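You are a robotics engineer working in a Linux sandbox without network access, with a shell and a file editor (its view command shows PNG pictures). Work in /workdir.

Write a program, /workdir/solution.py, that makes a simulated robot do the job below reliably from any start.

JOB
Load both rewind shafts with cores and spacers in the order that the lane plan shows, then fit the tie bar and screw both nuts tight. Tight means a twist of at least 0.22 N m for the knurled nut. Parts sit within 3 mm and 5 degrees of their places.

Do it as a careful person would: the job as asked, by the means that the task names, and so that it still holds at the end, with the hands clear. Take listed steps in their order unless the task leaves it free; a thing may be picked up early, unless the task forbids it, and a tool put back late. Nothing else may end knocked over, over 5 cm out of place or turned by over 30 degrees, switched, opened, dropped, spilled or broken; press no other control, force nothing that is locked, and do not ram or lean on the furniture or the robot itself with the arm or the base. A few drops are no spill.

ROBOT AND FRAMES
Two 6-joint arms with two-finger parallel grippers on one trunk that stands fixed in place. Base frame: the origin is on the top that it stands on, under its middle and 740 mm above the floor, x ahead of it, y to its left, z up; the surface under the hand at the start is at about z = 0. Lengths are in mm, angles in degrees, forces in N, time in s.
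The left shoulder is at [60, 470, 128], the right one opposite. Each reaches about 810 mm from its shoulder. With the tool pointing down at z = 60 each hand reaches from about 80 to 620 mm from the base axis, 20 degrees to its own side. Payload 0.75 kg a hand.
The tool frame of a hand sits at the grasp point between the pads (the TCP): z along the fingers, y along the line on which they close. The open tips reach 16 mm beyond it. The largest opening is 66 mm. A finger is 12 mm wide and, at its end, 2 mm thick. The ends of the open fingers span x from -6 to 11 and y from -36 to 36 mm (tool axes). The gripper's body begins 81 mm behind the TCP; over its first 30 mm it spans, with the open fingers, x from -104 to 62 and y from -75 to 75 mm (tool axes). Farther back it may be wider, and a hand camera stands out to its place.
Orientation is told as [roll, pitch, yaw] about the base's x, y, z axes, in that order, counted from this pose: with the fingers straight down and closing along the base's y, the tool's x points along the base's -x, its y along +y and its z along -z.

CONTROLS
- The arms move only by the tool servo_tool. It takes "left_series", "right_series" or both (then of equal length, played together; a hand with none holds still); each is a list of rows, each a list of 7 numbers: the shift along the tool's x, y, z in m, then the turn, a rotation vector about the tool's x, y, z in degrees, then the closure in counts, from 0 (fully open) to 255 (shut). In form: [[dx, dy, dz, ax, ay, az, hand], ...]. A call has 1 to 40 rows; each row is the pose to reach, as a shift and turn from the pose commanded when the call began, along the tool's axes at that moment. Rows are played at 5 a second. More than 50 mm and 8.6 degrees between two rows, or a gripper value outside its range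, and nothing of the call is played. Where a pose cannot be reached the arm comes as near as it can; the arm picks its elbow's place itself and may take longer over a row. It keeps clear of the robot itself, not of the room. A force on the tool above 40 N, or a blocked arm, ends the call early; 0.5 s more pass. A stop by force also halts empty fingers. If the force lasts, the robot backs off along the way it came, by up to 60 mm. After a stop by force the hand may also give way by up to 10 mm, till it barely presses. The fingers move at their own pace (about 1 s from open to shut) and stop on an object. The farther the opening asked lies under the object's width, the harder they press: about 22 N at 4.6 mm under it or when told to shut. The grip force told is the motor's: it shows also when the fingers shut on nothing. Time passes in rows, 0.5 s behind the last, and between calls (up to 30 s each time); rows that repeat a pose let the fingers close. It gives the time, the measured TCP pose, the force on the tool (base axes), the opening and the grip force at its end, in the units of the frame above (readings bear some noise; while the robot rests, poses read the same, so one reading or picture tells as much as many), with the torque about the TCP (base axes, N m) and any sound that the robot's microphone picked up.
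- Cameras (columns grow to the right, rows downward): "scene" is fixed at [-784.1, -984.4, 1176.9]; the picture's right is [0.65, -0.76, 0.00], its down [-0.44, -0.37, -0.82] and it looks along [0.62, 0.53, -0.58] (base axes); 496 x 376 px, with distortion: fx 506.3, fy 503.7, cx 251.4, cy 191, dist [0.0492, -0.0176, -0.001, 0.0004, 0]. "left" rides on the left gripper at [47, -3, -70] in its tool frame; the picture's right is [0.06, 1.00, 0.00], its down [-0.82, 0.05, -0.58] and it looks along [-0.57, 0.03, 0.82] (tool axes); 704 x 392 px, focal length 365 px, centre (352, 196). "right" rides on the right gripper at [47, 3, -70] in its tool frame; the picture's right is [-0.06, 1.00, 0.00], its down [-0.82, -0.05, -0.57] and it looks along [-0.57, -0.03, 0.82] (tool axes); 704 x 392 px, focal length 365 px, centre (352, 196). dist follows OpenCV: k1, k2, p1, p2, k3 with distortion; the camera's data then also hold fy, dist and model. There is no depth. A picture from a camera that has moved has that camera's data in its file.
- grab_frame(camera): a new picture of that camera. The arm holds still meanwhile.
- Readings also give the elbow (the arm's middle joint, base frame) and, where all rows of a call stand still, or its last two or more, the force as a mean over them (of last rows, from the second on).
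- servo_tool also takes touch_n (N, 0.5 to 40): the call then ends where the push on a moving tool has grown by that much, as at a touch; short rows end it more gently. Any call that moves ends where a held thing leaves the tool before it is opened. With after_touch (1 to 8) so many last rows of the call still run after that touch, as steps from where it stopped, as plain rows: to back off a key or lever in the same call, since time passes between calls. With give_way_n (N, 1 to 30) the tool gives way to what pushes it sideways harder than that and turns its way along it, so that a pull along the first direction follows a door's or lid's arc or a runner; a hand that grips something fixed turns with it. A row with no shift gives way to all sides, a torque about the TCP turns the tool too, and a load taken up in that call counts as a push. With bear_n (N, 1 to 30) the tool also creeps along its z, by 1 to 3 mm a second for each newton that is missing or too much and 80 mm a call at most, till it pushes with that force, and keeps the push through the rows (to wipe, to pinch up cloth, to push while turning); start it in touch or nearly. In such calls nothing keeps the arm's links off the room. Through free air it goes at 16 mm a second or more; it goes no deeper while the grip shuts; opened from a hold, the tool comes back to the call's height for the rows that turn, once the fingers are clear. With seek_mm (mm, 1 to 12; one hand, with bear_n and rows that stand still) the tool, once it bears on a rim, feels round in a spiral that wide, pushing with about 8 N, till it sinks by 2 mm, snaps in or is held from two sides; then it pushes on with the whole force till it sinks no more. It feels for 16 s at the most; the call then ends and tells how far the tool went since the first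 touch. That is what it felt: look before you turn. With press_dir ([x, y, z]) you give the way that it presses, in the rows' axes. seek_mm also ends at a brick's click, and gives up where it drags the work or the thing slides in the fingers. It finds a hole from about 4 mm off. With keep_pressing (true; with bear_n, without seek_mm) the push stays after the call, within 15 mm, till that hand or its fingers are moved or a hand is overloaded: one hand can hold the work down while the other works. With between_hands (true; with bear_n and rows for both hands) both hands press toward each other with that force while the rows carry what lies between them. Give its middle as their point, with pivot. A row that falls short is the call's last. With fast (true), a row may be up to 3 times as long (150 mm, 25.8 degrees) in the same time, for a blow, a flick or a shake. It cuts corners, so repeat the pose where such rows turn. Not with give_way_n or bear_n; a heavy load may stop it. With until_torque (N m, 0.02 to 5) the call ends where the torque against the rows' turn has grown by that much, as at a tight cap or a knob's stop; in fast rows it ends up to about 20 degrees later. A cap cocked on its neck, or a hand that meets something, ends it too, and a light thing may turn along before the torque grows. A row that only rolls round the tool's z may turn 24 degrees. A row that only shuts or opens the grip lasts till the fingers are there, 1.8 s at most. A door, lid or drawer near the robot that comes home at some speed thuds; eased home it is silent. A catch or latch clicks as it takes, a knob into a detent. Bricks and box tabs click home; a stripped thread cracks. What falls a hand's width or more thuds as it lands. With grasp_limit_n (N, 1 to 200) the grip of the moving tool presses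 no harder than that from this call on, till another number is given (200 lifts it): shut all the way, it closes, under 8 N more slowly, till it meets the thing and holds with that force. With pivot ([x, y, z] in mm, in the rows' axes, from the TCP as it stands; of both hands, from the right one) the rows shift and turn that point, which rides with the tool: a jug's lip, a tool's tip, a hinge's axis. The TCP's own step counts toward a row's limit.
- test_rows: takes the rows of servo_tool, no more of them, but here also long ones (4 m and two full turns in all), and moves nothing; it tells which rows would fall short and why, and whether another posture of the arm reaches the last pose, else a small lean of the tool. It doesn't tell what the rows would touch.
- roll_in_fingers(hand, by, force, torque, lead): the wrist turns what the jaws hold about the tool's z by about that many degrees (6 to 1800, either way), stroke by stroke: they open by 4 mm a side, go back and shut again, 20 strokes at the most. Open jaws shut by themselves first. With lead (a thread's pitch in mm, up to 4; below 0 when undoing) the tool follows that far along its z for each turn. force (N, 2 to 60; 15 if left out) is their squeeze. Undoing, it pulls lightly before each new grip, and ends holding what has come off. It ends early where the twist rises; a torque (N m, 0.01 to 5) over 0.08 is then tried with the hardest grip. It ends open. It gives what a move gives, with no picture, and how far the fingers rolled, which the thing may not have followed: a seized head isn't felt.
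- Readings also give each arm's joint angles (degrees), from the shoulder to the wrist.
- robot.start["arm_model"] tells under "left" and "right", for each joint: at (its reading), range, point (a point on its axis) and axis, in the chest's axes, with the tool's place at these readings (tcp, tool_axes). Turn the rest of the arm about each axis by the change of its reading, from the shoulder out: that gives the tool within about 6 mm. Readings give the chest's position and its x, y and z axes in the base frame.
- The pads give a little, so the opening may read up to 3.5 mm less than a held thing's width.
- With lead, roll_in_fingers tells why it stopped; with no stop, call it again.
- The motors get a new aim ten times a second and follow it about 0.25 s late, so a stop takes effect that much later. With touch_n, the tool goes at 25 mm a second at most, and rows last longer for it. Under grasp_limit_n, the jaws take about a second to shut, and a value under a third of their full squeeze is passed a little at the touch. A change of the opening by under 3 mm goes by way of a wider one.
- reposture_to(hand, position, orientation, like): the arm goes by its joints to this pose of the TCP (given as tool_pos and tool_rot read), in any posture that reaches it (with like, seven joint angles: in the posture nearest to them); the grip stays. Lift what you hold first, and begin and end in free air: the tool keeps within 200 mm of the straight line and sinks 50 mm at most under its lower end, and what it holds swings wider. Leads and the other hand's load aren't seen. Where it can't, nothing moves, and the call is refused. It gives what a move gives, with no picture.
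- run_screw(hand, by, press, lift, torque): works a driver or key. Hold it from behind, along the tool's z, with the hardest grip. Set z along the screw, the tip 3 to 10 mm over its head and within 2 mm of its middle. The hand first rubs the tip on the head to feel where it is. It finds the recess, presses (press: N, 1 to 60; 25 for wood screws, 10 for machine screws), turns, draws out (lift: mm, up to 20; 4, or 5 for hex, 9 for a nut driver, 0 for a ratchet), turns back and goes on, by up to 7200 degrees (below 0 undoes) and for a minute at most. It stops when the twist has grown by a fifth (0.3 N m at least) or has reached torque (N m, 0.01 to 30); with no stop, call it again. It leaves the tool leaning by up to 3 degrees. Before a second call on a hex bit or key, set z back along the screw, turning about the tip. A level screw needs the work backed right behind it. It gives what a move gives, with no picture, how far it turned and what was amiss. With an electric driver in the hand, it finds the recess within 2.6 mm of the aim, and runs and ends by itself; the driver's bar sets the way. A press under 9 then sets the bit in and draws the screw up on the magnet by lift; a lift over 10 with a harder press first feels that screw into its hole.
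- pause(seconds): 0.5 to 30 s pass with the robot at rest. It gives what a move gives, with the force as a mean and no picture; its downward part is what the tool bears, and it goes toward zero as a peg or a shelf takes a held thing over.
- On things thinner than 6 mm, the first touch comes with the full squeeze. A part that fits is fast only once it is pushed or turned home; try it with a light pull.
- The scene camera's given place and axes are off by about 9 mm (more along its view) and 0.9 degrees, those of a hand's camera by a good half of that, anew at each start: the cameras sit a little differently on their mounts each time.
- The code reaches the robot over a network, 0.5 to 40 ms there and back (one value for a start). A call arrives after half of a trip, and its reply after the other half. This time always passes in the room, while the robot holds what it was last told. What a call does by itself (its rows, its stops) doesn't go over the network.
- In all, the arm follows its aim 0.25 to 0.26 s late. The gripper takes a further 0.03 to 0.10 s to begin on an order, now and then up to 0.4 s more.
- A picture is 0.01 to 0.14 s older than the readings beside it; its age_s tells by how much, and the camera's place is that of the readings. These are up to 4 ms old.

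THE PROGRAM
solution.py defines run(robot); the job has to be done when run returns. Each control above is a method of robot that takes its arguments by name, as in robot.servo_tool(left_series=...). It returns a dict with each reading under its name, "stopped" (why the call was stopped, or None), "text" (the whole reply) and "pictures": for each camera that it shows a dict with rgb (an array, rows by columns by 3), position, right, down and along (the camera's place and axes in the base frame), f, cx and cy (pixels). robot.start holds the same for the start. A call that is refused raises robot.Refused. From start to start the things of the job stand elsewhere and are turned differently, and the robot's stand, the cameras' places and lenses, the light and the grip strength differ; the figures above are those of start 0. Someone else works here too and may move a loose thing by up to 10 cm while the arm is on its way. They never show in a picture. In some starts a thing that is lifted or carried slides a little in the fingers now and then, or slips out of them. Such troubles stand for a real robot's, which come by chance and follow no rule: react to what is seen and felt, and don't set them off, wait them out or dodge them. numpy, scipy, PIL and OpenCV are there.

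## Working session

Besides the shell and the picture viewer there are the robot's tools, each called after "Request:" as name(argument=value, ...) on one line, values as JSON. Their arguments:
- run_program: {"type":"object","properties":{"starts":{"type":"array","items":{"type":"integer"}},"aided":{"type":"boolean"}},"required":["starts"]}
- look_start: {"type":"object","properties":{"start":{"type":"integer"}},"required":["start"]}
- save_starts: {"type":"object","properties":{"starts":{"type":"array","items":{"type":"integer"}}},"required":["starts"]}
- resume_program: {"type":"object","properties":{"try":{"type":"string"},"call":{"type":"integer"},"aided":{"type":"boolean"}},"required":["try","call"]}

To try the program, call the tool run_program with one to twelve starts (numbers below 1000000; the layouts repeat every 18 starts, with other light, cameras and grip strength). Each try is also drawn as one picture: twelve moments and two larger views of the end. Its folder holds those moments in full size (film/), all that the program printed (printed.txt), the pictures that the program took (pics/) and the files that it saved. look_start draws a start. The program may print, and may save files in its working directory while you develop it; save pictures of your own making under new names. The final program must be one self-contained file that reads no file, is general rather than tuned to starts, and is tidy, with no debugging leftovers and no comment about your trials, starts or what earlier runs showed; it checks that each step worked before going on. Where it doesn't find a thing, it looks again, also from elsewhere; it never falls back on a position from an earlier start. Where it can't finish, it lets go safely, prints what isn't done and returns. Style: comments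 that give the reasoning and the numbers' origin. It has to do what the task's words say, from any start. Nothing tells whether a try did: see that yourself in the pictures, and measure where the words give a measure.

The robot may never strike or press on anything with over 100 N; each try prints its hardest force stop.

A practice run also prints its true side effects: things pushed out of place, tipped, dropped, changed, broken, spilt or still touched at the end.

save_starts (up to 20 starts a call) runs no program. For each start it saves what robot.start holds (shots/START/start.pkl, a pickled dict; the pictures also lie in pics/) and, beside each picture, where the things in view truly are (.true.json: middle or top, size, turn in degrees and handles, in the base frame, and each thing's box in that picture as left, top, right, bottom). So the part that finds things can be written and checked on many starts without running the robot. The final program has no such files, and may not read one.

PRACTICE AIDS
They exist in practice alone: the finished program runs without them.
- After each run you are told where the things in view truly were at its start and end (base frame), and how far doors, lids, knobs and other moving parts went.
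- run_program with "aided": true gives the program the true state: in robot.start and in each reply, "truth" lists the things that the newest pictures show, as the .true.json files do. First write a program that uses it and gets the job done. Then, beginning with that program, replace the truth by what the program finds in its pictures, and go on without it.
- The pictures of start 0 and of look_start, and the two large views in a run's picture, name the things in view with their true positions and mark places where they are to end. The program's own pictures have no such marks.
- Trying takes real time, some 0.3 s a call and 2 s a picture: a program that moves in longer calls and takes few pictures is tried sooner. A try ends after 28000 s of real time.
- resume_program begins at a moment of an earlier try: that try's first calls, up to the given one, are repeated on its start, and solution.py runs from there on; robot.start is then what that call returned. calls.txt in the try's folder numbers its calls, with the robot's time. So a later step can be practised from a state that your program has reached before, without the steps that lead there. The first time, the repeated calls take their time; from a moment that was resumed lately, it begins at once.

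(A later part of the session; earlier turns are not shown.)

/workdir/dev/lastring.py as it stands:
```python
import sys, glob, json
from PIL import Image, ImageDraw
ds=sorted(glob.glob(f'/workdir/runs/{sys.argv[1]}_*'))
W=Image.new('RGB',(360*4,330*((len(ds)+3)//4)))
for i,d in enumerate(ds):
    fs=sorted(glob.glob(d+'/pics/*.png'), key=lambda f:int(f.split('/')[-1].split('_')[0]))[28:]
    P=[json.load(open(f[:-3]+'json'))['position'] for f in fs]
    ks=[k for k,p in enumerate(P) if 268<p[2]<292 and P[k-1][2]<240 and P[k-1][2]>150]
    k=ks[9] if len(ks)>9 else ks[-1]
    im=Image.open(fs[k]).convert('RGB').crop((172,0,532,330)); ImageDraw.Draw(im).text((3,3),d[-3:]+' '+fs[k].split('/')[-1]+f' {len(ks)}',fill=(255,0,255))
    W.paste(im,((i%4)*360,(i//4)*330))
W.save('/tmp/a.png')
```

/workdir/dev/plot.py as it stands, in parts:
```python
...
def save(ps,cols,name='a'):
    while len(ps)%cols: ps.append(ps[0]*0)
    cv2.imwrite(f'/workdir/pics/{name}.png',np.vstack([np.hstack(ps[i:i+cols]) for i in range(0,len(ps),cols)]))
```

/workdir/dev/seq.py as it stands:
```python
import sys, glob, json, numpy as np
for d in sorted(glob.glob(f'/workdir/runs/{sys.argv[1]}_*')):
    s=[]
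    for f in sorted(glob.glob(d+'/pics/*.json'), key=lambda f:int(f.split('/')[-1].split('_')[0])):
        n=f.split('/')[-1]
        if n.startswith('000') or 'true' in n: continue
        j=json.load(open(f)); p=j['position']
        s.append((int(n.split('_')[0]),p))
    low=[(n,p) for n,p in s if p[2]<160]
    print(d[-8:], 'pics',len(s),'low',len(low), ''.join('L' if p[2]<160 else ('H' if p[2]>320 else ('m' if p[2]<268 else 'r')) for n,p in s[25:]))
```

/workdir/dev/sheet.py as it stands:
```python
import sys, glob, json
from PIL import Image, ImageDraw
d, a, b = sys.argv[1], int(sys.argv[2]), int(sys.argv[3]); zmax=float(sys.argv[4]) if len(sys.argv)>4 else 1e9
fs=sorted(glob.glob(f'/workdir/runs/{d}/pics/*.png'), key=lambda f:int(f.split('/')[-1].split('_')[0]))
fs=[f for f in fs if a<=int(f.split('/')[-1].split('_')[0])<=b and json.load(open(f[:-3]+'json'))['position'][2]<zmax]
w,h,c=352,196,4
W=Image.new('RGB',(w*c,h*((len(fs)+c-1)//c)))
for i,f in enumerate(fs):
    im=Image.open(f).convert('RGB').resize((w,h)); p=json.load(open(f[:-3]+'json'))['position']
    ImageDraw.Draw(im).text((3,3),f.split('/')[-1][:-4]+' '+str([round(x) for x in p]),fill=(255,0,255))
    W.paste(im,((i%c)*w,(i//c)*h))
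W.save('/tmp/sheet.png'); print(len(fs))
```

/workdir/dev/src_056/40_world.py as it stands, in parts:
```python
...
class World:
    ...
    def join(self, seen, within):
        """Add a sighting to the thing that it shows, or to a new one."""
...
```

Request:
run_program(starts=[424,425,426,427,428,429,430,431,432,433,434,435])

```text
start 424: the program ran to its end; ended at 1057 s after 630 calls; force stops 0; side effects: none; picture: runs/057_start424/film.png
truly, at the start (base frame, mm): narrow core middle [168.0, 303.0, 8.0], turned -165.0 degrees; narrow spacer middle [75.0, -98.0, 8.0], turned -53.0 degrees; medium spacer middle [450.0, 17.0, 11.0], turned -42.0 degrees; medium core middle [425.0, 355.0, 11.0], turned 31.0 degrees; narrow core middle [248.0, 197.0, 8.0], turned 3.0 degrees; narrow spacer middle [204.0, -162.0, 8.0], turned 110.0 degrees; wide spacer middle [202.0, -28.0, 15.0], turned 68.0 degrees; wide core middle [256.0, 279.0, 15.0], turned 99.0 degrees; medium core middle [452.0, -126.0, 11.0], turned 167.0 degrees; medium spacer middle [418.0, 153.0, 11.0], turned -130.0 degrees; tie bar middle [102.0, 92.0, 6.0], turned -100.0 degrees; knurled nut middle [196.0, 77.0, 9.0], turned 165.0 degrees; knurled nut middle [345.0, -175.0, 9.0], turned -70.0 degrees; leaflet middle [615.0, 202.0, 133.0], turned -92.0 degrees
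truly, at the end (base frame, mm): narrow spacer middle [314.0, -28.0, 64.0], turned 22.0 degrees; medium spacer middle [314.0, -28.0, 112.0], turned -61.0 degrees; medium core middle [314.0, 88.0, 112.0], turned 20.0 degrees; narrow spacer middle [314.0, -28.0, 27.0], turned 107.0 degrees; wide spacer middle [314.0, 88.0, 86.0], turned 52.0 degrees; wide core middle [314.0, -28.0, 86.0], turned 79.0 degrees; medium spacer middle [314.0, 88.0, 46.0], turned -149.0 degrees; tie bar middle [313.0, 30.0, 129.0], turned -90.0 degrees; knurled nut middle [314.0, 88.0, 143.0], turned 142.0 degrees; knurled nut middle [314.0, -28.0, 143.0], turned -175.0 degrees

start 425: the program ran to its end; ended at 1264 s after 758 calls; force stops 0; side effects: none; picture: runs/057_start425/film.png
truly, at the start (base frame, mm): narrow core middle [233.0, 125.0, 8.0], turned -104.0 degrees; narrow spacer middle [502.0, -164.0, 8.0], turned -52.0 degrees; medium spacer middle [362.0, -187.0, 11.0], turned 8.0 degrees; medium core middle [512.0, 147.0, 11.0], turned -56.0 degrees; narrow core middle [515.0, 288.0, 8.0], turned 44.0 degrees; narrow spacer middle [435.0, -281.0, 8.0], turned 98.0 degrees; wide spacer middle [252.0, -281.0, 15.0], turned 84.0 degrees; wide core middle [394.0, 152.0, 15.0], turned 147.0 degrees; medium core middle [332.0, -258.0, 11.0], turned 179.0 degrees; medium spacer middle [414.0, 285.0, 11.0], turned 68.0 degrees; tie bar middle [189.0, -93.0, 6.0], turned -115.0 degrees; knurled nut middle [455.0, 8.0, 9.0], turned -44.0 degrees; knurled nut middle [380.0, -385.0, 9.0], turned 33.0 degrees; lane plan middle [666.0, -268.0, 133.0], turned -89.0 degrees; leaflet middle [663.0, 230.0, 133.0], turned -90.0 degrees
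truly, at the end (base frame, mm): narrow core middle [364.0, 38.0, 27.0], turned -95.0 degrees; narrow spacer middle [364.0, -78.0, 27.0], turned -55.0 degrees; medium spacer middle [364.0, -78.0, 112.0], turned 2.0 degrees; medium core middle [364.0, 38.0, 112.0], turned -65.0 degrees; narrow core middle [364.0, 38.0, 64.0], turned 44.0 degrees; narrow spacer middle [364.0, -78.0, 64.0], turned 99.0 degrees; wide spacer middle [364.0, 38.0, 86.0], turned 94.0 degrees; wide core middle [364.0, -78.0, 86.0], turned 85.0 degrees; medium core middle [364.0, -78.0, 46.0], turned -176.0 degrees; medium spacer middle [364.0, 38.0, 46.0], turned 62.0 degrees; tie bar middle [363.0, -21.0, 129.0], turned -90.0 degrees; knurled nut middle [364.0, -78.0, 143.0], turned 137.0 degrees; knurled nut middle [364.0, 38.0, 143.0], turned 16.0 degrees

start 426: the program ran to its end; ended at 1089 s after 628 calls; force stops 0; side effects: none; picture: runs/057_start426/film.png
truly, at the start (base frame, mm): narrow core middle [184.0, -11.0, 8.0], turned 62.0 degrees; narrow spacer middle [213.0, -479.0, 8.0], turned -95.0 degrees; medium core middle [454.0, 272.0, 11.0], turned 171.0 degrees; narrow core middle [378.0, 117.0, 8.0], turned -69.0 degrees; narrow spacer middle [442.0, -301.0, 8.0], turned -161.0 degrees; wide spacer middle [477.0, -149.0, 15.0], turned -109.0 degrees; wide core middle [318.0, 290.0, 15.0], turned 58.0 degrees; medium core middle [268.0, -255.0, 11.0], turned 177.0 degrees; medium spacer middle [495.0, 26.0, 11.0], turned 76.0 degrees; tie bar middle [129.0, -171.0, 6.0], turned -122.0 degrees; knurled nut middle [285.0, 21.0, 9.0], turned 17.0 degrees; knurled nut middle [475.0, -384.0, 9.0], turned 136.0 degrees; leaflet middle [667.0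, 76.0, 133.0], turned -90.0 degrees
truly, at the end (base frame, mm): narrow core middle [364.0, -63.0, 27.0], turned 37.0 degrees; narrow spacer middle [364.0, -178.0, 64.0], turned -49.0 degrees; medium spacer middle [364.0, -62.0, 46.0], turned -81.0 degrees; medium core middle [364.0, -62.0, 112.0], turned 139.0 degrees; narrow core middle [364.0, -62.0, 64.0], turned -79.0 degrees; narrow spacer middle [364.0, -178.0, 27.0], turned -162.0 degrees; wide spacer middle [364.0, -62.0, 86.0], turned -105.0 degrees; wide core middle [364.0, -178.0, 86.0], turned -5.0 degrees; medium core middle [364.0, -178.0, 46.0], turned -150.0 degrees; medium spacer middle [364.0, -178.0, 112.0], turned 71.0 degrees; tie bar middle [363.0, -121.0, 129.0], turned -90.0 degrees; knurled nut middle [364.0, -62.0, 143.0], turned -122.0 degrees; knurled nut middle [364.0, -178.0, 143.0], turned 12.0 degrees; lane plan middle [652.0, -432.0, 133.0], turned -90.0 degrees

start 427: the program ran to its end; ended at 1158 s after 636 calls; force stops 0; side effects: none; picture: runs/057_start427/film.png
truly, at the start (base frame, mm): narrow core middle [446.0, -36.0, 8.0], turned -126.0 degrees; narrow spacer middle [214.0, -166.0, 8.0], turned 124.0 degrees; medium spacer middle [361.0, -370.0, 11.0], turned -123.0 degrees; medium core middle [215.0, 291.0, 11.0], turned -13.0 degrees; narrow core middle [293.0, 278.0, 8.0], turned 105.0 degrees; narrow spacer middle [59.0, -203.0, 8.0], turned -175.0 degrees; wide spacer middle [369.0, -237.0, 15.0], turned 96.0 degrees; wide core middle [434.0, 103.0, 15.0], turned 159.0 degrees; medium core middle [445.0, -190.0, 11.0], turned -31.0 degrees; medium spacer middle [422.0, 262.0, 11.0], turned 161.0 degrees; tie bar middle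 [137.0, 55.0, 6.0], turned -119.0 degrees; knurled nut middle [99.0, 338.0, 9.0], turned 107.0 degrees; knurled nut middle [355.0, -149.0, 9.0], turned 37.0 degrees; leaflet middle [609.0, 255.0, 133.0], turned -93.0 degrees; lane plan middle [602.0, -186.0, 133.0], turned -90.0 degrees
truly, at the end (base frame, mm): narrow core middle [314.0, 87.0, 64.0], turned -110.0 degrees; narrow spacer middle [314.0, -28.0, 27.0], turned 125.0 degrees; medium spacer middle [314.0, -28.0, 112.0], turned -76.0 degrees; medium core middle [314.0, 88.0, 112.0], turned -23.0 degrees; narrow core middle [314.0, 88.0, 27.0], turned 85.0 degrees; narrow spacer middle [314.0, -28.0, 64.0], turned 160.0 degrees; wide spacer middle [314.0, 88.0, 86.0], turned 134.0 degrees; wide core middle [314.0, -28.0, 86.0], turned 134.0 degrees; medium core middle [314.0, -28.0, 46.0], turned -20.0 degrees; medium spacer middle [314.0, 88.0, 46.0], turned 144.0 degrees; tie bar middle [313.0, 30.0, 129.0], turned -90.0 degrees; knurled nut middle [314.0, -28.0, 143.0], turned -87.0 degrees; knurled nut middle [314.0, 88.0, 143.0], turned 76.0 degrees

start 428: the program ran to its end; ended at 1164 s after 646 calls; force stops 0; side effects: none; picture: runs/057_start428/film.png
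truly, at the start (base frame, mm): narrow core middle [139.0, 140.0, 8.0], turned 90.0 degrees; narrow spacer middle [434.0, -315.0, 8.0], turned -49.0 degrees; medium spacer middle [118.0, -136.0, 11.0], turned 88.0 degrees; medium core middle [278.0, 218.0, 11.0], turned -12.0 degrees; narrow core middle [356.0, 226.0, 8.0], turned 82.0 degrees; narrow spacer middle [327.0, -342.0, 8.0], turned 160.0 degrees; wide spacer middle [485.0, 34.0, 15.0], turned 119.0 degrees; wide core middle [164.0, 288.0, 15.0], turned 84.0 degrees; medium core middle [101.0, 37.0, 11.0], turned -65.0 degrees; medium spacer middle [464.0, -92.0, 11.0], turned 163.0 degrees; tie bar middle [246.0, 10.0, 6.0], turned 83.0 degrees; knurled nut middle [377.0, 312.0, 9.0], turned -134.0 degrees; knurled nut middle [362.0, -165.0, 9.0], turned 13.0 degrees; leaflet middle [651.0, 235.0, 133.0], turned -94.0 degrees; lane plan middle [637.0, -262.0, 133.0], turned -95.0 degrees
truly, at the end (base frame, mm): narrow spacer middle [364.0, -28.0, 64.0], turned -29.0 degrees; medium spacer middle [364.0, 88.0, 46.0], turned 119.0 degrees; medium core middle [364.0, -28.0, 46.0], turned -17.0 degrees; narrow spacer middle [364.0, -28.0, 27.0], turned -178.0 degrees; wide spacer middle [364.0, 88.0, 86.0], turned 125.0 degrees; wide core middle [364.0, -28.0, 86.0], turned 44.0 degrees; medium core middle [364.0, 88.0, 112.0], turned -125.0 degrees; medium spacer middle [364.0, -28.0, 112.0], turned -141.0 degrees; tie bar middle [363.0, 30.0, 129.0], turned 90.0 degrees; knurled nut middle [364.0, 88.0, 144.0], turned 136.0 degrees; knurled nut middle [364.0, -28.0, 143.0], turned -90.0 degrees

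start 429: the program ran to its end; ended at 1154 s after 649 calls; force stops 0; side effects: none; picture: runs/057_start429/film.png
truly, at the start (base frame, mm): narrow core middle [154.0, 125.0, 8.0], turned 28.0 degrees; narrow spacer middle [153.0, -223.0, 8.0], turned 131.0 degrees; medium spacer middle [447.0, -435.0, 11.0], turned 179.0 degrees; medium core middle [274.0, 106.0, 11.0], turned -21.0 degrees; narrow core middle [309.0, 284.0, 8.0], turned -30.0 degrees; narrow spacer middle [276.0, -484.0, 8.0], turned -47.0 degrees; wide spacer middle [423.0, -314.0, 15.0], turned -34.0 degrees; wide core middle [424.0, -151.0, 15.0], turned 156.0 degrees; medium spacer middle [137.0, 249.0, 11.0], turned -164.0 degrees; tie bar middle [159.0, -68.0, 6.0], turned -57.0 degrees; knurled nut middle [239.0, 226.0, 9.0], turned -165.0 degrees; knurled nut middle [309.0, -322.0, 9.0], turned -67.0 degrees; lane plan middle [613.0, -297.0, 133.0], turned -90.0 degrees; leaflet middle [576.0, 250.0, 133.0], turned -84.0 degrees
truly, at the end (base frame, mm): narrow core middle [314.0, -12.0, 27.0], turned 43.0 degrees; narrow spacer middle [314.0, -128.0, 27.0], turned 116.0 degrees; medium spacer middle [314.0, -12.0, 46.0], turned -157.0 degrees; medium core middle [314.0, -12.0, 112.0], turned -72.0 degrees; narrow core middle [314.0, -12.0, 64.0], turned -55.0 degrees; narrow spacer middle [314.0, -128.0, 64.0], turned 11.0 degrees; wide spacer middle [314.0, -12.0, 86.0], turned -12.0 degrees; wide core middle [314.0, -128.0, 86.0], turned 170.0 degrees; medium core middle [314.0, -128.0, 46.0], turned 120.0 degrees; medium spacer middle [314.0, -128.0, 112.0], turned 161.0 degrees; tie bar middle [313.0, -71.0, 129.0], turned -90.0 degrees; knurled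 nut middle [314.0, -128.0, 143.0], turned 43.0 degrees; knurled nut middle [314.0, -12.0, 143.0], turned -131.0 degrees

start 430: the program ran to its end; ended at 1144 s after 665 calls; force stops 0; side effects: none; picture: runs/057_start430/film.png
truly, at the start (base frame, mm): narrow core middle [343.0, 239.0, 8.0], turned -55.0 degrees; narrow spacer middle [321.0, -242.0, 8.0], turned -87.0 degrees; medium spacer middle [387.0, -333.0, 11.0], turned 174.0 degrees; medium core middle [261.0, 153.0, 11.0], turned 2.0 degrees; narrow core middle [513.0, 147.0, 8.0], turned 30.0 degrees; narrow spacer middle [380.0, -414.0, 8.0], turned 41.0 degrees; wide spacer middle [155.0, -343.0, 15.0], turned 69.0 degrees; wide core middle [208.0, 14.0, 15.0], turned 126.0 degrees; medium core middle [488.0, -80.0, 11.0], turned 86.0 degrees; medium spacer middle [418.0, 105.0, 11.0], turned 75.0 degrees; tie bar middle [160.0, -128.0, 6.0], turned -103.0 degrees; knurled nut middle [522.0, 48.0, 9.0], turned -95.0 degrees; knurled nut middle [303.0, -387.0, 9.0], turned 167.0 degrees; lane plan middle [618.0, -347.0, 133.0], turned -91.0 degrees; leaflet middle [669.0, 186.0, 133.0], turned -91.0 degrees
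truly, at the end (base frame, mm): narrow core middle [364.0, -12.0, 64.0], turned -75.0 degrees; narrow spacer middle [364.0, -128.0, 64.0], turned -145.0 degrees; medium spacer middle [364.0, -12.0, 46.0], turned -154.0 degrees; medium core middle [364.0, -12.0, 112.0], turned 4.0 degrees; narrow core middle [364.0, -12.0, 27.0], turned 5.0 degrees; narrow spacer middle [364.0, -128.0, 27.0], turned 41.0 degrees; wide spacer middle [364.0, -12.0, 86.0], turned -51.0 degrees; wide core middle [364.0, -128.0, 86.0], turned 99.0 degrees; medium core middle [364.0, -128.0, 46.0], turned 101.0 degrees; medium spacer middle [364.0, -128.0, 112.0], turned 46.0 degrees; tie bar middle [363.0, -71.0, 129.0], turned -90.0 degrees; knurled nut middle [364.0, -128.0, 143.0], turned 98.0 degrees; knurled nut middle [364.0, -12.0, 143.0], turned 115.0 degrees; lane plan middle [618.0, -347.0, 133.0], turned -91.0 degrees

start 431: the program ran to its end; ended at 984 s after 529 calls; force stops 0; side effects: none; picture: runs/057_start431/film.png
truly, at the start (base frame, mm): narrow core middle [122.0, 119.0, 8.0], turned 107.0 degrees; narrow spacer middle [359.0, -330.0, 8.0], turned -55.0 degrees; medium spacer middle [94.0, -76.0, 11.0], turned -57.0 degrees; medium core middle [291.0, 372.0, 11.0], turned 74.0 degrees; narrow core middle [424.0, -11.0, 8.0], turned 62.0 degrees; wide spacer middle [328.0, -150.0, 15.0], turned -156.0 degrees; wide core middle [218.0, 254.0, 15.0], turned -5.0 degrees; medium core middle [436.0, -114.0, 11.0], turned -78.0 degrees; medium spacer middle [344.0, 201.0, 11.0], turned -146.0 degrees; tie bar middle [204.0, 81.0, 6.0], turned 86.0 degrees; knurled nut middle [144.0, 229.0, 9.0], turned -27.0 degrees; knurled nut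 middle [406.0, -234.0, 9.0], turned 50.0 degrees; leaflet middle [578.0, 280.0, 133.0], turned -82.0 degrees; lane plan middle [611.0, -214.0, 133.0], turned -91.0 degrees
truly, at the end (base frame, mm): narrow core middle [314.0, 88.0, 27.0], turned 140.0 degrees; narrow spacer middle [314.0, -28.0, 64.0], turned -24.0 degrees; medium spacer middle [314.0, -28.0, 112.0], turned -2.0 degrees; medium core middle [314.0, 88.0, 112.0], turned 40.0 degrees; narrow core middle [314.0, 88.0, 64.0], turned 57.0 degrees; narrow spacer middle [314.0, -28.0, 27.0], turned 162.0 degrees; wide spacer middle [314.0, 88.0, 86.0], turned -145.0 degrees; wide core middle [314.0, -28.0, 86.0], turned -12.0 degrees; medium core middle [314.0, -28.0, 46.0], turned -73.0 degrees; medium spacer middle [314.0, 88.0, 46.0], turned -134.0 degrees; tie bar middle [313.0, 31.0, 129.0], turned 90.0 degrees; knurled nut middle [314.0, 88.0, 143.0], turned -101.0 degrees; knurled nut middle [314.0, -28.0, 143.0], turned -42.0 degrees; leaflet middle [578.0, 280.0, 133.0], turned -82.0 degrees

start 432: the program ran to its end; ended at 1248 s after 703 calls; force stops 0; side effects: none; picture: runs/057_start432/film.png
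truly, at the start (base frame, mm): narrow core middle [250.0, 264.0, 8.0], turned -79.0 degrees; narrow spacer middle [281.0, -30.0, 8.0], turned 132.0 degrees; medium spacer middle [279.0, -164.0, 11.0], turned -82.0 degrees; medium core middle [407.0, 259.0, 11.0], turned 80.0 degrees; narrow core middle [125.0, 123.0, 8.0], turned 129.0 degrees; narrow spacer middle [503.0, -9.0, 8.0], turned 95.0 degrees; wide spacer middle [315.0, -354.0, 15.0], turned 66.0 degrees; wide core middle [383.0, 159.0, 15.0], turned 114.0 degrees; medium core middle [235.0, -266.0, 11.0], turned 131.0 degrees; medium spacer middle [494.0, 123.0, 11.0], turned -104.0 degrees; tie bar middle [162.0, -95.0, 6.0], turned -126.0 degrees; knurled nut middle [276.0, 102.0, 9.0], turned 149.0 degrees; knurled nut middle [415.0, -228.0, 9.0], turned -171.0 degrees; lane plan middle [646.0, -340.0, 133.0], turned -96.0 degrees
truly, at the end (base frame, mm): narrow core middle [364.0, 38.0, 64.0], turned -88.0 degrees; narrow spacer middle [364.0, -78.0, 27.0], turned 110.0 degrees; medium spacer middle [364.0, -78.0, 112.0], turned -43.0 degrees; medium core middle [364.0, 38.0, 112.0], turned 51.0 degrees; narrow core middle [364.0, 38.0, 27.0], turned 158.0 degrees; narrow spacer middle [364.0, -78.0, 64.0], turned 98.0 degrees; wide spacer middle [364.0, 38.0, 86.0], turned 103.0 degrees; wide core middle [364.0, -78.0, 86.0], turned 62.0 degrees; medium core middle [364.0, -78.0, 46.0], turned 125.0 degrees; medium spacer middle [364.0, 38.0, 46.0], turned -120.0 degrees; tie bar middle [363.0, -20.0, 129.0], turned -90.0 degrees; knurled nut middle [364.0, 38.0, 143.0], turned 11.0 degrees; knurled nut middle [364.0, -78.0, 144.0], turned 94.0 degrees

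start 433: the program ran to its end; ended at 1043 s after 597 calls; force stops 0; side effects: none; picture: runs/057_start433/film.png
truly, at the start (base frame, mm): narrow core middle [114.0, 124.0, 8.0], turned 27.0 degrees; narrow spacer middle [193.0, -184.0, 8.0], turned -154.0 degrees; medium spacer middle [403.0, -211.0, 11.0], turned -114.0 degrees; medium core middle [426.0, 314.0, 11.0], turned -30.0 degrees; narrow core middle [512.0, -85.0, 8.0], turned -84.0 degrees; narrow spacer middle [169.0, -289.0, 8.0], turned 157.0 degrees; wide spacer middle [534.0, 50.0, 15.0], turned -144.0 degrees; wide core middle [111.0, -48.0, 15.0], turned 80.0 degrees; medium spacer middle [475.0, 159.0, 11.0], turned -35.0 degrees; tie bar middle [245.0, 23.0, 6.0], turned 94.0 degrees; knurled nut middle [251.0, -304.0, 9.0], turned 80.0 degrees; leaflet middle [643.0, 317.0, 133.0], turned -93.0 degrees
truly, at the end (base frame, mm): narrow core middle [364.0, 38.0, 27.0], turned 54.0 degrees; narrow spacer middle [364.0, -78.0, 27.0], turned -172.0 degrees; medium spacer middle [364.0, -78.0, 112.0], turned -99.0 degrees; medium core middle [364.0, 38.0, 112.0], turned -41.0 degrees; narrow core middle [364.0, 38.0, 64.0], turned -70.0 degrees; narrow spacer middle [364.0, -78.0, 64.0], turned 129.0 degrees; wide spacer middle [364.0, 38.0, 86.0], turned -155.0 degrees; wide core middle [364.0, -78.0, 86.0], turned 102.0 degrees; medium core middle [364.0, -78.0, 46.0], turned 101.0 degrees; medium spacer middle [364.0, 38.0, 46.0], turned -36.0 degrees; tie bar middle [363.0, -21.0, 129.0], turned 90.0 degrees; knurled nut middle [364.0, 38.0, 143.0], turned -146.0 degrees; knurled nut middle [364.0, -78.0, 143.0], turned -32.0 degrees

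start 434: the program ran to its end; ended at 1162 s after 655 calls; force stops 0; side effects: none; picture: runs/057_start434/film.png
truly, at the start (base frame, mm): narrow core middle [90.0, -85.0, 8.0], turned -42.0 degrees; medium spacer middle [285.0, -388.0, 11.0], turned 67.0 degrees; medium core middle [59.0, 139.0, 11.0], turned 17.0 degrees; narrow core middle [246.0, -33.0, 8.0], turned -164.0 degrees; narrow spacer middle [360.0, -239.0, 8.0], turned -64.0 degrees; wide spacer middle [466.0, -214.0, 15.0], turned 58.0 degrees; wide core middle [231.0, 58.0, 15.0], turned -149.0 degrees; medium core middle [420.0, -391.0, 11.0], turned -73.0 degrees; medium spacer middle [457.0, 324.0, 11.0], turned 112.0 degrees; tie bar middle [492.0, 96.0, 6.0], turned 104.0 degrees; knurled nut middle [301.0, 191.0, 9.0], turned -117.0 degrees; knurled nut middle [531.0, -78.0, 9.0], turned 65.0 degrees; leaflet middle [663.0, 230.0, 133.0], turned -90.0 degrees; lane plan middle [653.0, -308.0, 133.0], turned -87.0 degrees
truly, at the end (base frame, mm): narrow core middle [364.0, 37.0, 64.0], turned -145.0 degrees; narrow spacer middle [364.0, -78.0, 27.0], turned -180.0 degrees; medium spacer middle [364.0, -78.0, 112.0], turned 95.0 degrees; medium core middle [364.0, 38.0, 112.0], turned 44.0 degrees; narrow core middle [364.0, 37.0, 27.0], turned -131.0 degrees; narrow spacer middle [364.0, -78.0, 64.0], turned -50.0 degrees; wide spacer middle [364.0, 38.0, 86.0], turned 83.0 degrees; wide core middle [364.0, -78.0, 86.0], turned -174.0 degrees; medium core middle [364.0, -78.0, 46.0], turned -67.0 degrees; medium spacer middle [364.0, 38.0, 46.0], turned 99.0 degrees; tie bar middle [363.0, -20.0, 129.0], turned 90.0 degrees; knurled nut middle [364.0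, 38.0, 143.0], turned 150.0 degrees; knurled nut middle [364.0, -78.0, 144.0], turned -22.0 degrees

start 435: the program ran to its end; ended at 1137 s after 666 calls; force stops 0; side effects: none; picture: runs/057_start435/film.png
truly, at the start (base frame, mm): narrow core middle [207.0, 48.0, 8.0], turned 141.0 degrees; narrow spacer middle [357.0, -357.0, 8.0], turned -98.0 degrees; medium spacer middle [156.0, -71.0, 11.0], turned 137.0 degrees; medium core middle [85.0, 324.0, 11.0], turned -151.0 degrees; narrow core middle [391.0, 160.0, 8.0], turned 30.0 degrees; narrow spacer middle [508.0, -307.0, 8.0], turned 97.0 degrees; wide spacer middle [409.0, -205.0, 15.0], turned 37.0 degrees; wide core middle [372.0, 274.0, 15.0], turned 59.0 degrees; medium core middle [450.0, -10.0, 11.0], turned -87.0 degrees; medium spacer middle [459.0, 313.0, 11.0], turned 128.0 degrees; tie bar middle [263.0, -250.0, 6.0], turned 161.0 degrees; knurled nut middle [299.0, 286.0, 9.0], turned -128.0 degrees; knurled nut middle [464.0, 58.0, 9.0], turned -105.0 degrees; leaflet middle [632.0, 210.0, 133.0], turned -90.0 degrees
truly, at the end (base frame, mm): narrow core middle [364.0, 38.0, 27.0], turned 157.0 degrees; narrow spacer middle [364.0, -78.0, 27.0], turned -68.0 degrees; medium spacer middle [364.0, -78.0, 112.0], turned 112.0 degrees; medium core middle [364.0, -78.0, 46.0], turned -161.0 degrees; narrow core middle [364.0, 38.0, 64.0], turned 20.0 degrees; narrow spacer middle [364.0, -78.0, 64.0], turned 102.0 degrees; wide spacer middle [364.0, 38.0, 86.0], turned 57.0 degrees; wide core middle [364.0, -78.0, 86.0], turned 33.0 degrees; medium core middle [364.0, 38.0, 112.0], turned -32.0 degrees; medium spacer middle [364.0, 38.0, 46.0],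 turned 117.0 degrees; tie bar middle [363.0, -21.0, 129.0], turned -90.0 degrees; knurled nut middle [364.0, 38.0, 143.0], turned 124.0 degrees; knurled nut middle [364.0, -78.0, 143.0], turned 93.0 degrees
```

```bash
cd /workdir && wc -c runs/057_*/printed.txt; python3 dev/seq.py 057; python3 dev/lastring.py 057; python3 dev/sheet.py 056_start416 102 136
```

```text
0 runs/057_start424/printed.txt
0 runs/057_start425/printed.txt
0 runs/057_start426/printed.txt
0 runs/057_start427/printed.txt
0 runs/057_start428/printed.txt
0 runs/057_start429/printed.txt
0 runs/057_start430/printed.txt
0 runs/057_start431/printed.txt
0 runs/057_start432/printed.txt
0 runs/057_start433/printed.txt
0 runs/057_start434/printed.txt
0 runs/057_start435/printed.txt
0 total
start424 pics 87 low 13 LrmmrLrmmrLrmmrLrmmrLrmmrLrmmmrLrmmrLrmmrLrmmrLmmmrLrmmmLrmLrm
start425 pics 104 low 22 LrmmrLrmmrLrmmmrLrmmrLrmmmrLrmmrLmmmrLmmmmLLHLrmmrLrmmrLrmmrLrmmmLLLHLrmLLLHLrm
start426 pics 100 low 19 LrmmmmmrLrmmrLrHLrmmrLrmmrLmmmrLLrmmrLrmmrLLLHLrmmrLmmmrLmmmrLrHLrmmmLrmLrm
start427 pics 120 low 21 LrmmrLrmmrLrmmrLrmmrLmmmrLrmmrLLmmmrLrmmrLrmmrLrmmrLrmmmLLLHLrmHHHHmrHHHHHHHHHHmrHHHHHHLLLLHLrm
start428 pics 109 low 21 LrmmrLrmmrLmmmrLmmmrLHLrmmmmmrLrmmrLrmmrLmmmmmLLHLrmmmrLLrmmrLrmmrLrmmmLrmmLLHLrmLrm
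start429 pics 105 low 23 LrmmrLrmmrLrmmrLHLrmmrLrmmrLrmmrLrmmmrLrmmrLrmmmLLHLrmmrLLLHLrmmrLrmmmLrmLLLHLrm
start430 pics 100 low 19 LmmmrLrmmrLmmmmrLrmmrLmmmrLrmmrLrmmrLrmmrLmmmmmmmmrLLLHLrmmrLrmmmLrmLLLHLrm
start431 pics 93 low 14 LHLrmmrLrmmrLrmmrLrmmrLrmmrLrmmrLmmmrLrmmmrLrmmmmmrLrmmrLrmmmmLrmLrm
start432 pics 120 low 24 LrmmmrLHLrmmrLrmmrLrmmmmmrLrmmmmLLLHLrmmmrLmmmrLmmmrLmmmmLLHLrmmrLrmmmLLHLrmmmrLrmmrLrmmmLrmLrm
start433 pics 94 low 13 LrmmmmmmrLrmmrLrmmrLrmmmmmmrLmmmrLrmmrLmmmrLrmmrLrmmrLrmmrLrmmmLrmLrm
start434 pics 123 low 20 LrmmmrLrmmrLrmmrLrmmrLHLmmmmmmmrLrmmrLmmmrLrmmrLrmmmmmrLrmmrLmmmmmmmmmmmmmmmmmmLLHLrmmmLrmLLLHLrmm
start435 pics 97 low 20 LrmmrLrmmrLrmmrLLLHLrmmrLrmmrLLrmmrLmmmrLmmmmrLmmmrLrmmrLrmmmLrmmLLLHLrm
8
```

View /tmp/a.png

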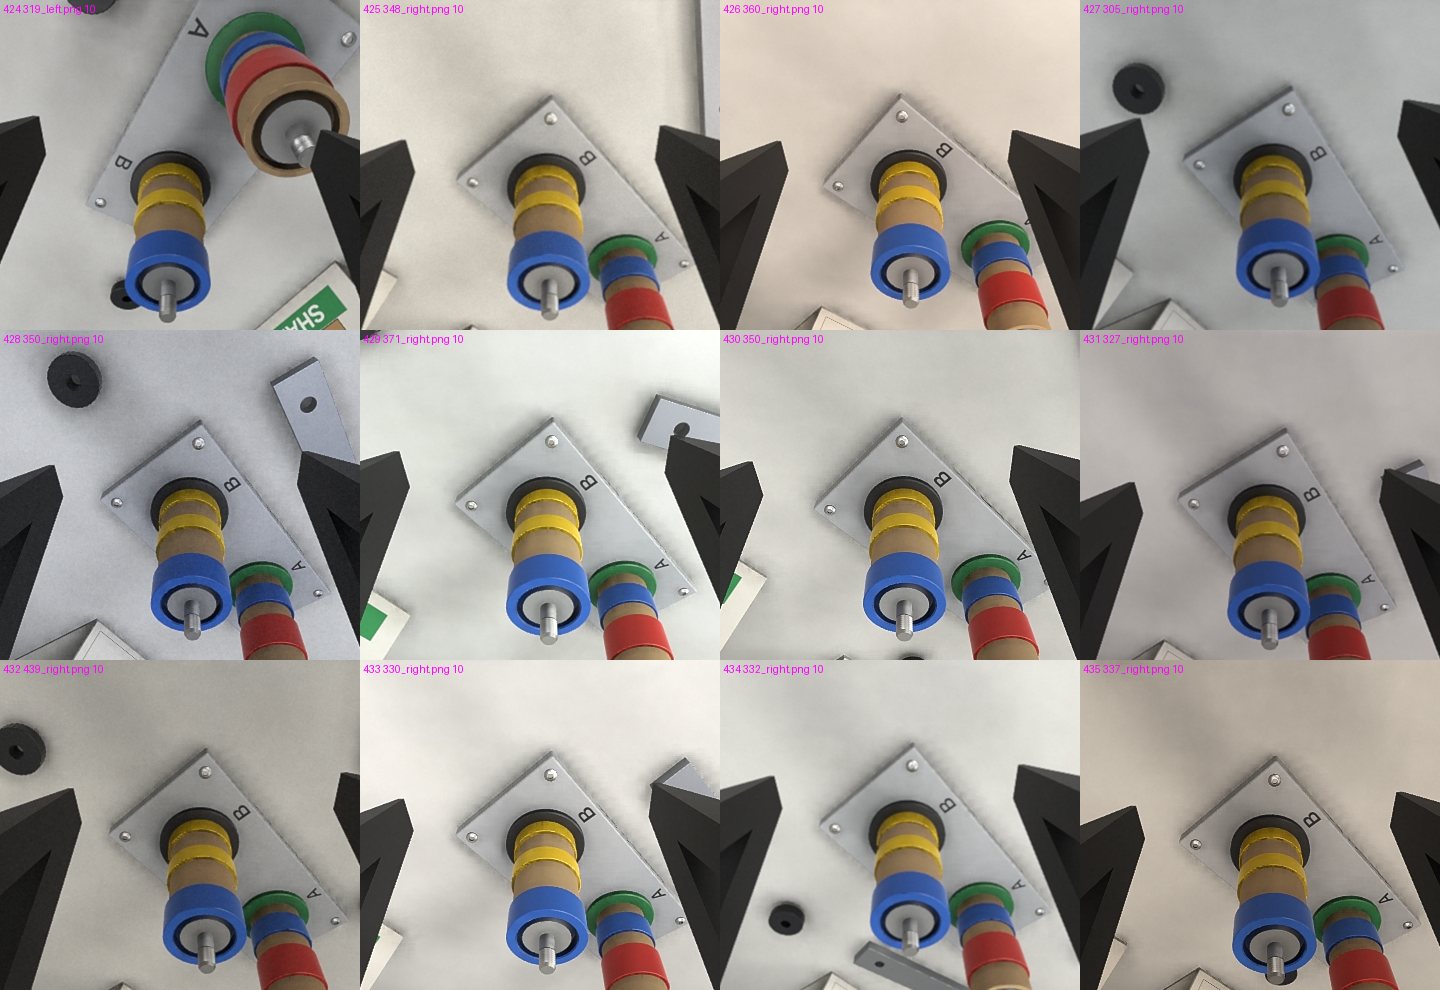

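View /tmp/sheet.png

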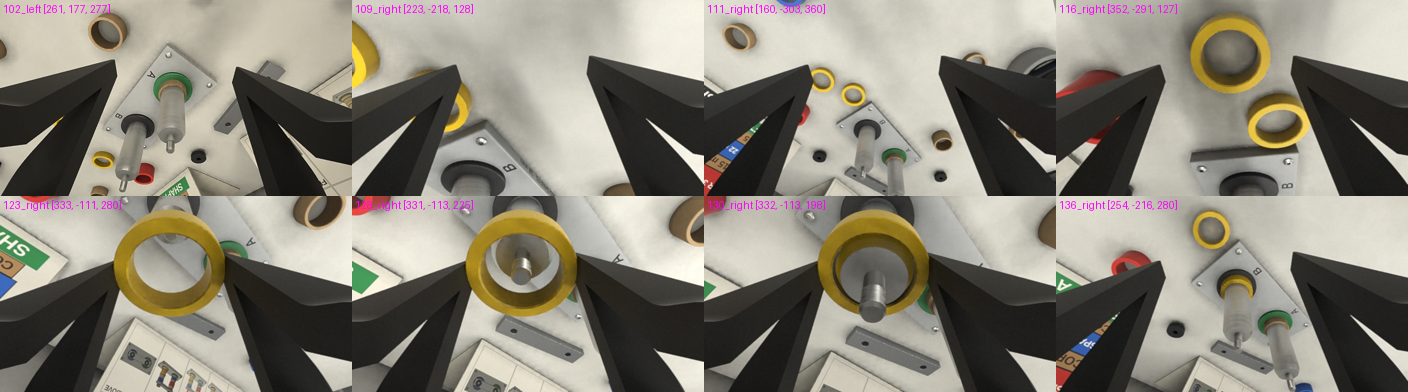

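```bash
cd /workdir && for s in 426 427 434; do echo == $s; python3 - <<EOF
import glob, json
d='/workdir/runs/057_start$s'
out=[]
for f in sorted(glob.glob(d+'/pics/*.json'), key=lambda f:int(f.split('/')[-1].split('_')[0])):
    n=f.split('/')[-1]
    if n.startswith('000') or 'true' in n: continue
    p=json.load(open(f))['position']
    out.append(n.split('_')[0]+n.split('_')[1][0]+':'+('L' if p[2]<160 else ('H' if p[2]>320 else ('m' if p[2]<268 else 'r'))))
print(' '.join(out[25:]))
EOF
done; head -30 runs/057_start426/calls.txt; grep -il "thud\|left the tool\|leaves" runs/05[67]_*/calls.txt
```

```text
== 426
073r:L 080r:r 084r:m 087r:m 089r:m 096r:m 099r:m 105r:r 110r:L 116r:r 122r:m 124r:m 130r:r 135r:L 143r:r 145r:H 150r:L 155r:r 158r:m 160r:m 166r:r 170r:L 177r:r 179r:m 182r:m 187r:r 193l:L 199l:m 207l:m 209l:m 215l:r 229r:L 233r:L 240r:r 246r:m 248r:m 254r:r 258r:L 265r:r 269r:m 271r:m 276r:r 282l:L 289l:L 291l:L 296l:H 301r:L 307r:r 309r:m 311r:m 316r:r 322l:L 327l:m 330l:m 332l:m 338l:r 343r:L 350r:m 353r:m 355r:m 360r:r 364r:L 370r:r 372r:H 377r:L 384r:r 390r:m 392r:m 395r:m 400r:L 405r:r 407r:m 533r:L 539r:r 541r:m
== 427
074l:L 082l:r 085l:m 088l:m 094l:r 101r:L 108r:r 112r:m 115r:m 121r:r 127l:L 133l:r 140l:m 142l:m 148l:r 154r:L 159r:r 162r:m 164r:m 170r:r 176l:L 181l:m 183l:m 186l:m 191l:r 197r:L 202r:r 207r:m 209r:m 214r:r 219r:L 223r:L 229r:m 236r:m 238r:m 244r:r 249l:L 255l:r 257l:m 259l:m 264l:r 269l:L 274l:r 277l:m 279l:m 285l:r 290r:L 296r:r 298r:m 300r:m 305r:r 310l:L 316l:r 318l:m 320l:m 323l:m 329r:L 338r:L 341r:L 345r:H 351l:L 361l:r 364l:m 500l:H 502l:H 504l:H 506l:H 508l:m 510l:r 512l:H 514l:H 516l:H 518l:H 520l:H 522l:H 525r:H 527r:H 530r:H 532r:H 534r:m 536r:r 538r:H 540r:H 542r:H 544r:H 546r:H 548r:H 553l:L 562l:L 564l:L 566l:L 570l:H 575r:L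 584r:r 592r:m
== 434
074l:L 081l:r 085l:m 088l:m 090l:m 096l:r 103r:L 110r:r 114r:m 117r:m 123r:r 129l:L 135l:r 137l:m 139l:m 145l:r 151r:L 159r:r 161r:m 163r:m 169r:r 176l:L 178l:H 184r:L 192r:m 197r:m 199r:m 201r:m 204r:m 207r:m 209r:m 215r:r 219r:L 224r:r 229r:m 231r:m 236r:r 241r:L 247r:m 250r:m 253r:m 258r:r 262r:L 270r:r 273r:m 275r:m 281r:r 286l:L 292l:r 296l:m 298l:m 300l:m 304l:m 306l:m 311l:r 317r:L 322r:r 324r:m 326r:m 332r:r 337l:L 342l:m 344l:m 346l:m 349l:m 351l:m 353l:m 356l:m 358l:m 360l:m 362l:m 366l:m 368l:m 370l:m 372l:m 377l:m 378l:m 379l:m 380l:m 384l:L 386l:L 390l:H 395r:L 402r:r 404r:m 406r:m 409r:m 414l:L 420l:r 428l:m 532r:L 540r:L 542r:L 546r:H 551r:L 556r:r 559r:m 564r:m
1 3.2 s servo_tool
2 6.3 s servo_tool
3 9.2 s servo_tool
4 9.2 s grab_frame
5 11.6 s servo_tool
6 11.6 s grab_frame
7 14.8 s servo_tool
8 14.8 s grab_frame
9 17.0 s servo_tool
10 17.0 s grab_frame
11 19.6 s servo_tool
12 19.6 s grab_frame
13 22.2 s servo_tool
14 22.2 s grab_frame
15 25.9 s servo_tool
16 25.9 s grab_frame
17 27.9 s servo_tool
18 27.9 s grab_frame
19 29.9 s servo_tool
20 29.9 s grab_frame
21 33.4 s servo_tool
22 33.4 s grab_frame
23 35.4 s servo_tool
24 35.4 s grab_frame
25 40.3 s servo_tool
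26 40.3 s grab_frame
27 41.7 s servo_tool
28 46.3 s servo_tool
29 46.3 s grab_frame
30 48.8 s servo_tool
```

```bash
cd /workdir && python3 dev/sheet.py 057_start426 130 166 && cp /tmp/sheet.png /tmp/s1.png; python3 dev/sheet.py 057_start426 360 400 && cp /tmp/sheet.png /tmp/s2.png; python3 - <<EOF
from PIL import Image
a=Image.open('/tmp/s1.png'); b=Image.open('/tmp/s2.png')
W=Image.new('RGB',(a.width,a.height+b.height)); W.paste(a,(0,0)); W.paste(b,(0,a.height)); W.save('/tmp/s426.png')
EOF
python3 dev/sheet.py 057_start427 500 592 && cp /tmp/sheet.png /tmp/s427.png; python3 dev/sheet.py 057_start434 337 409 && cp /tmp/sheet.png /tmp/s434.png
```

```text
9
10
32
27
```

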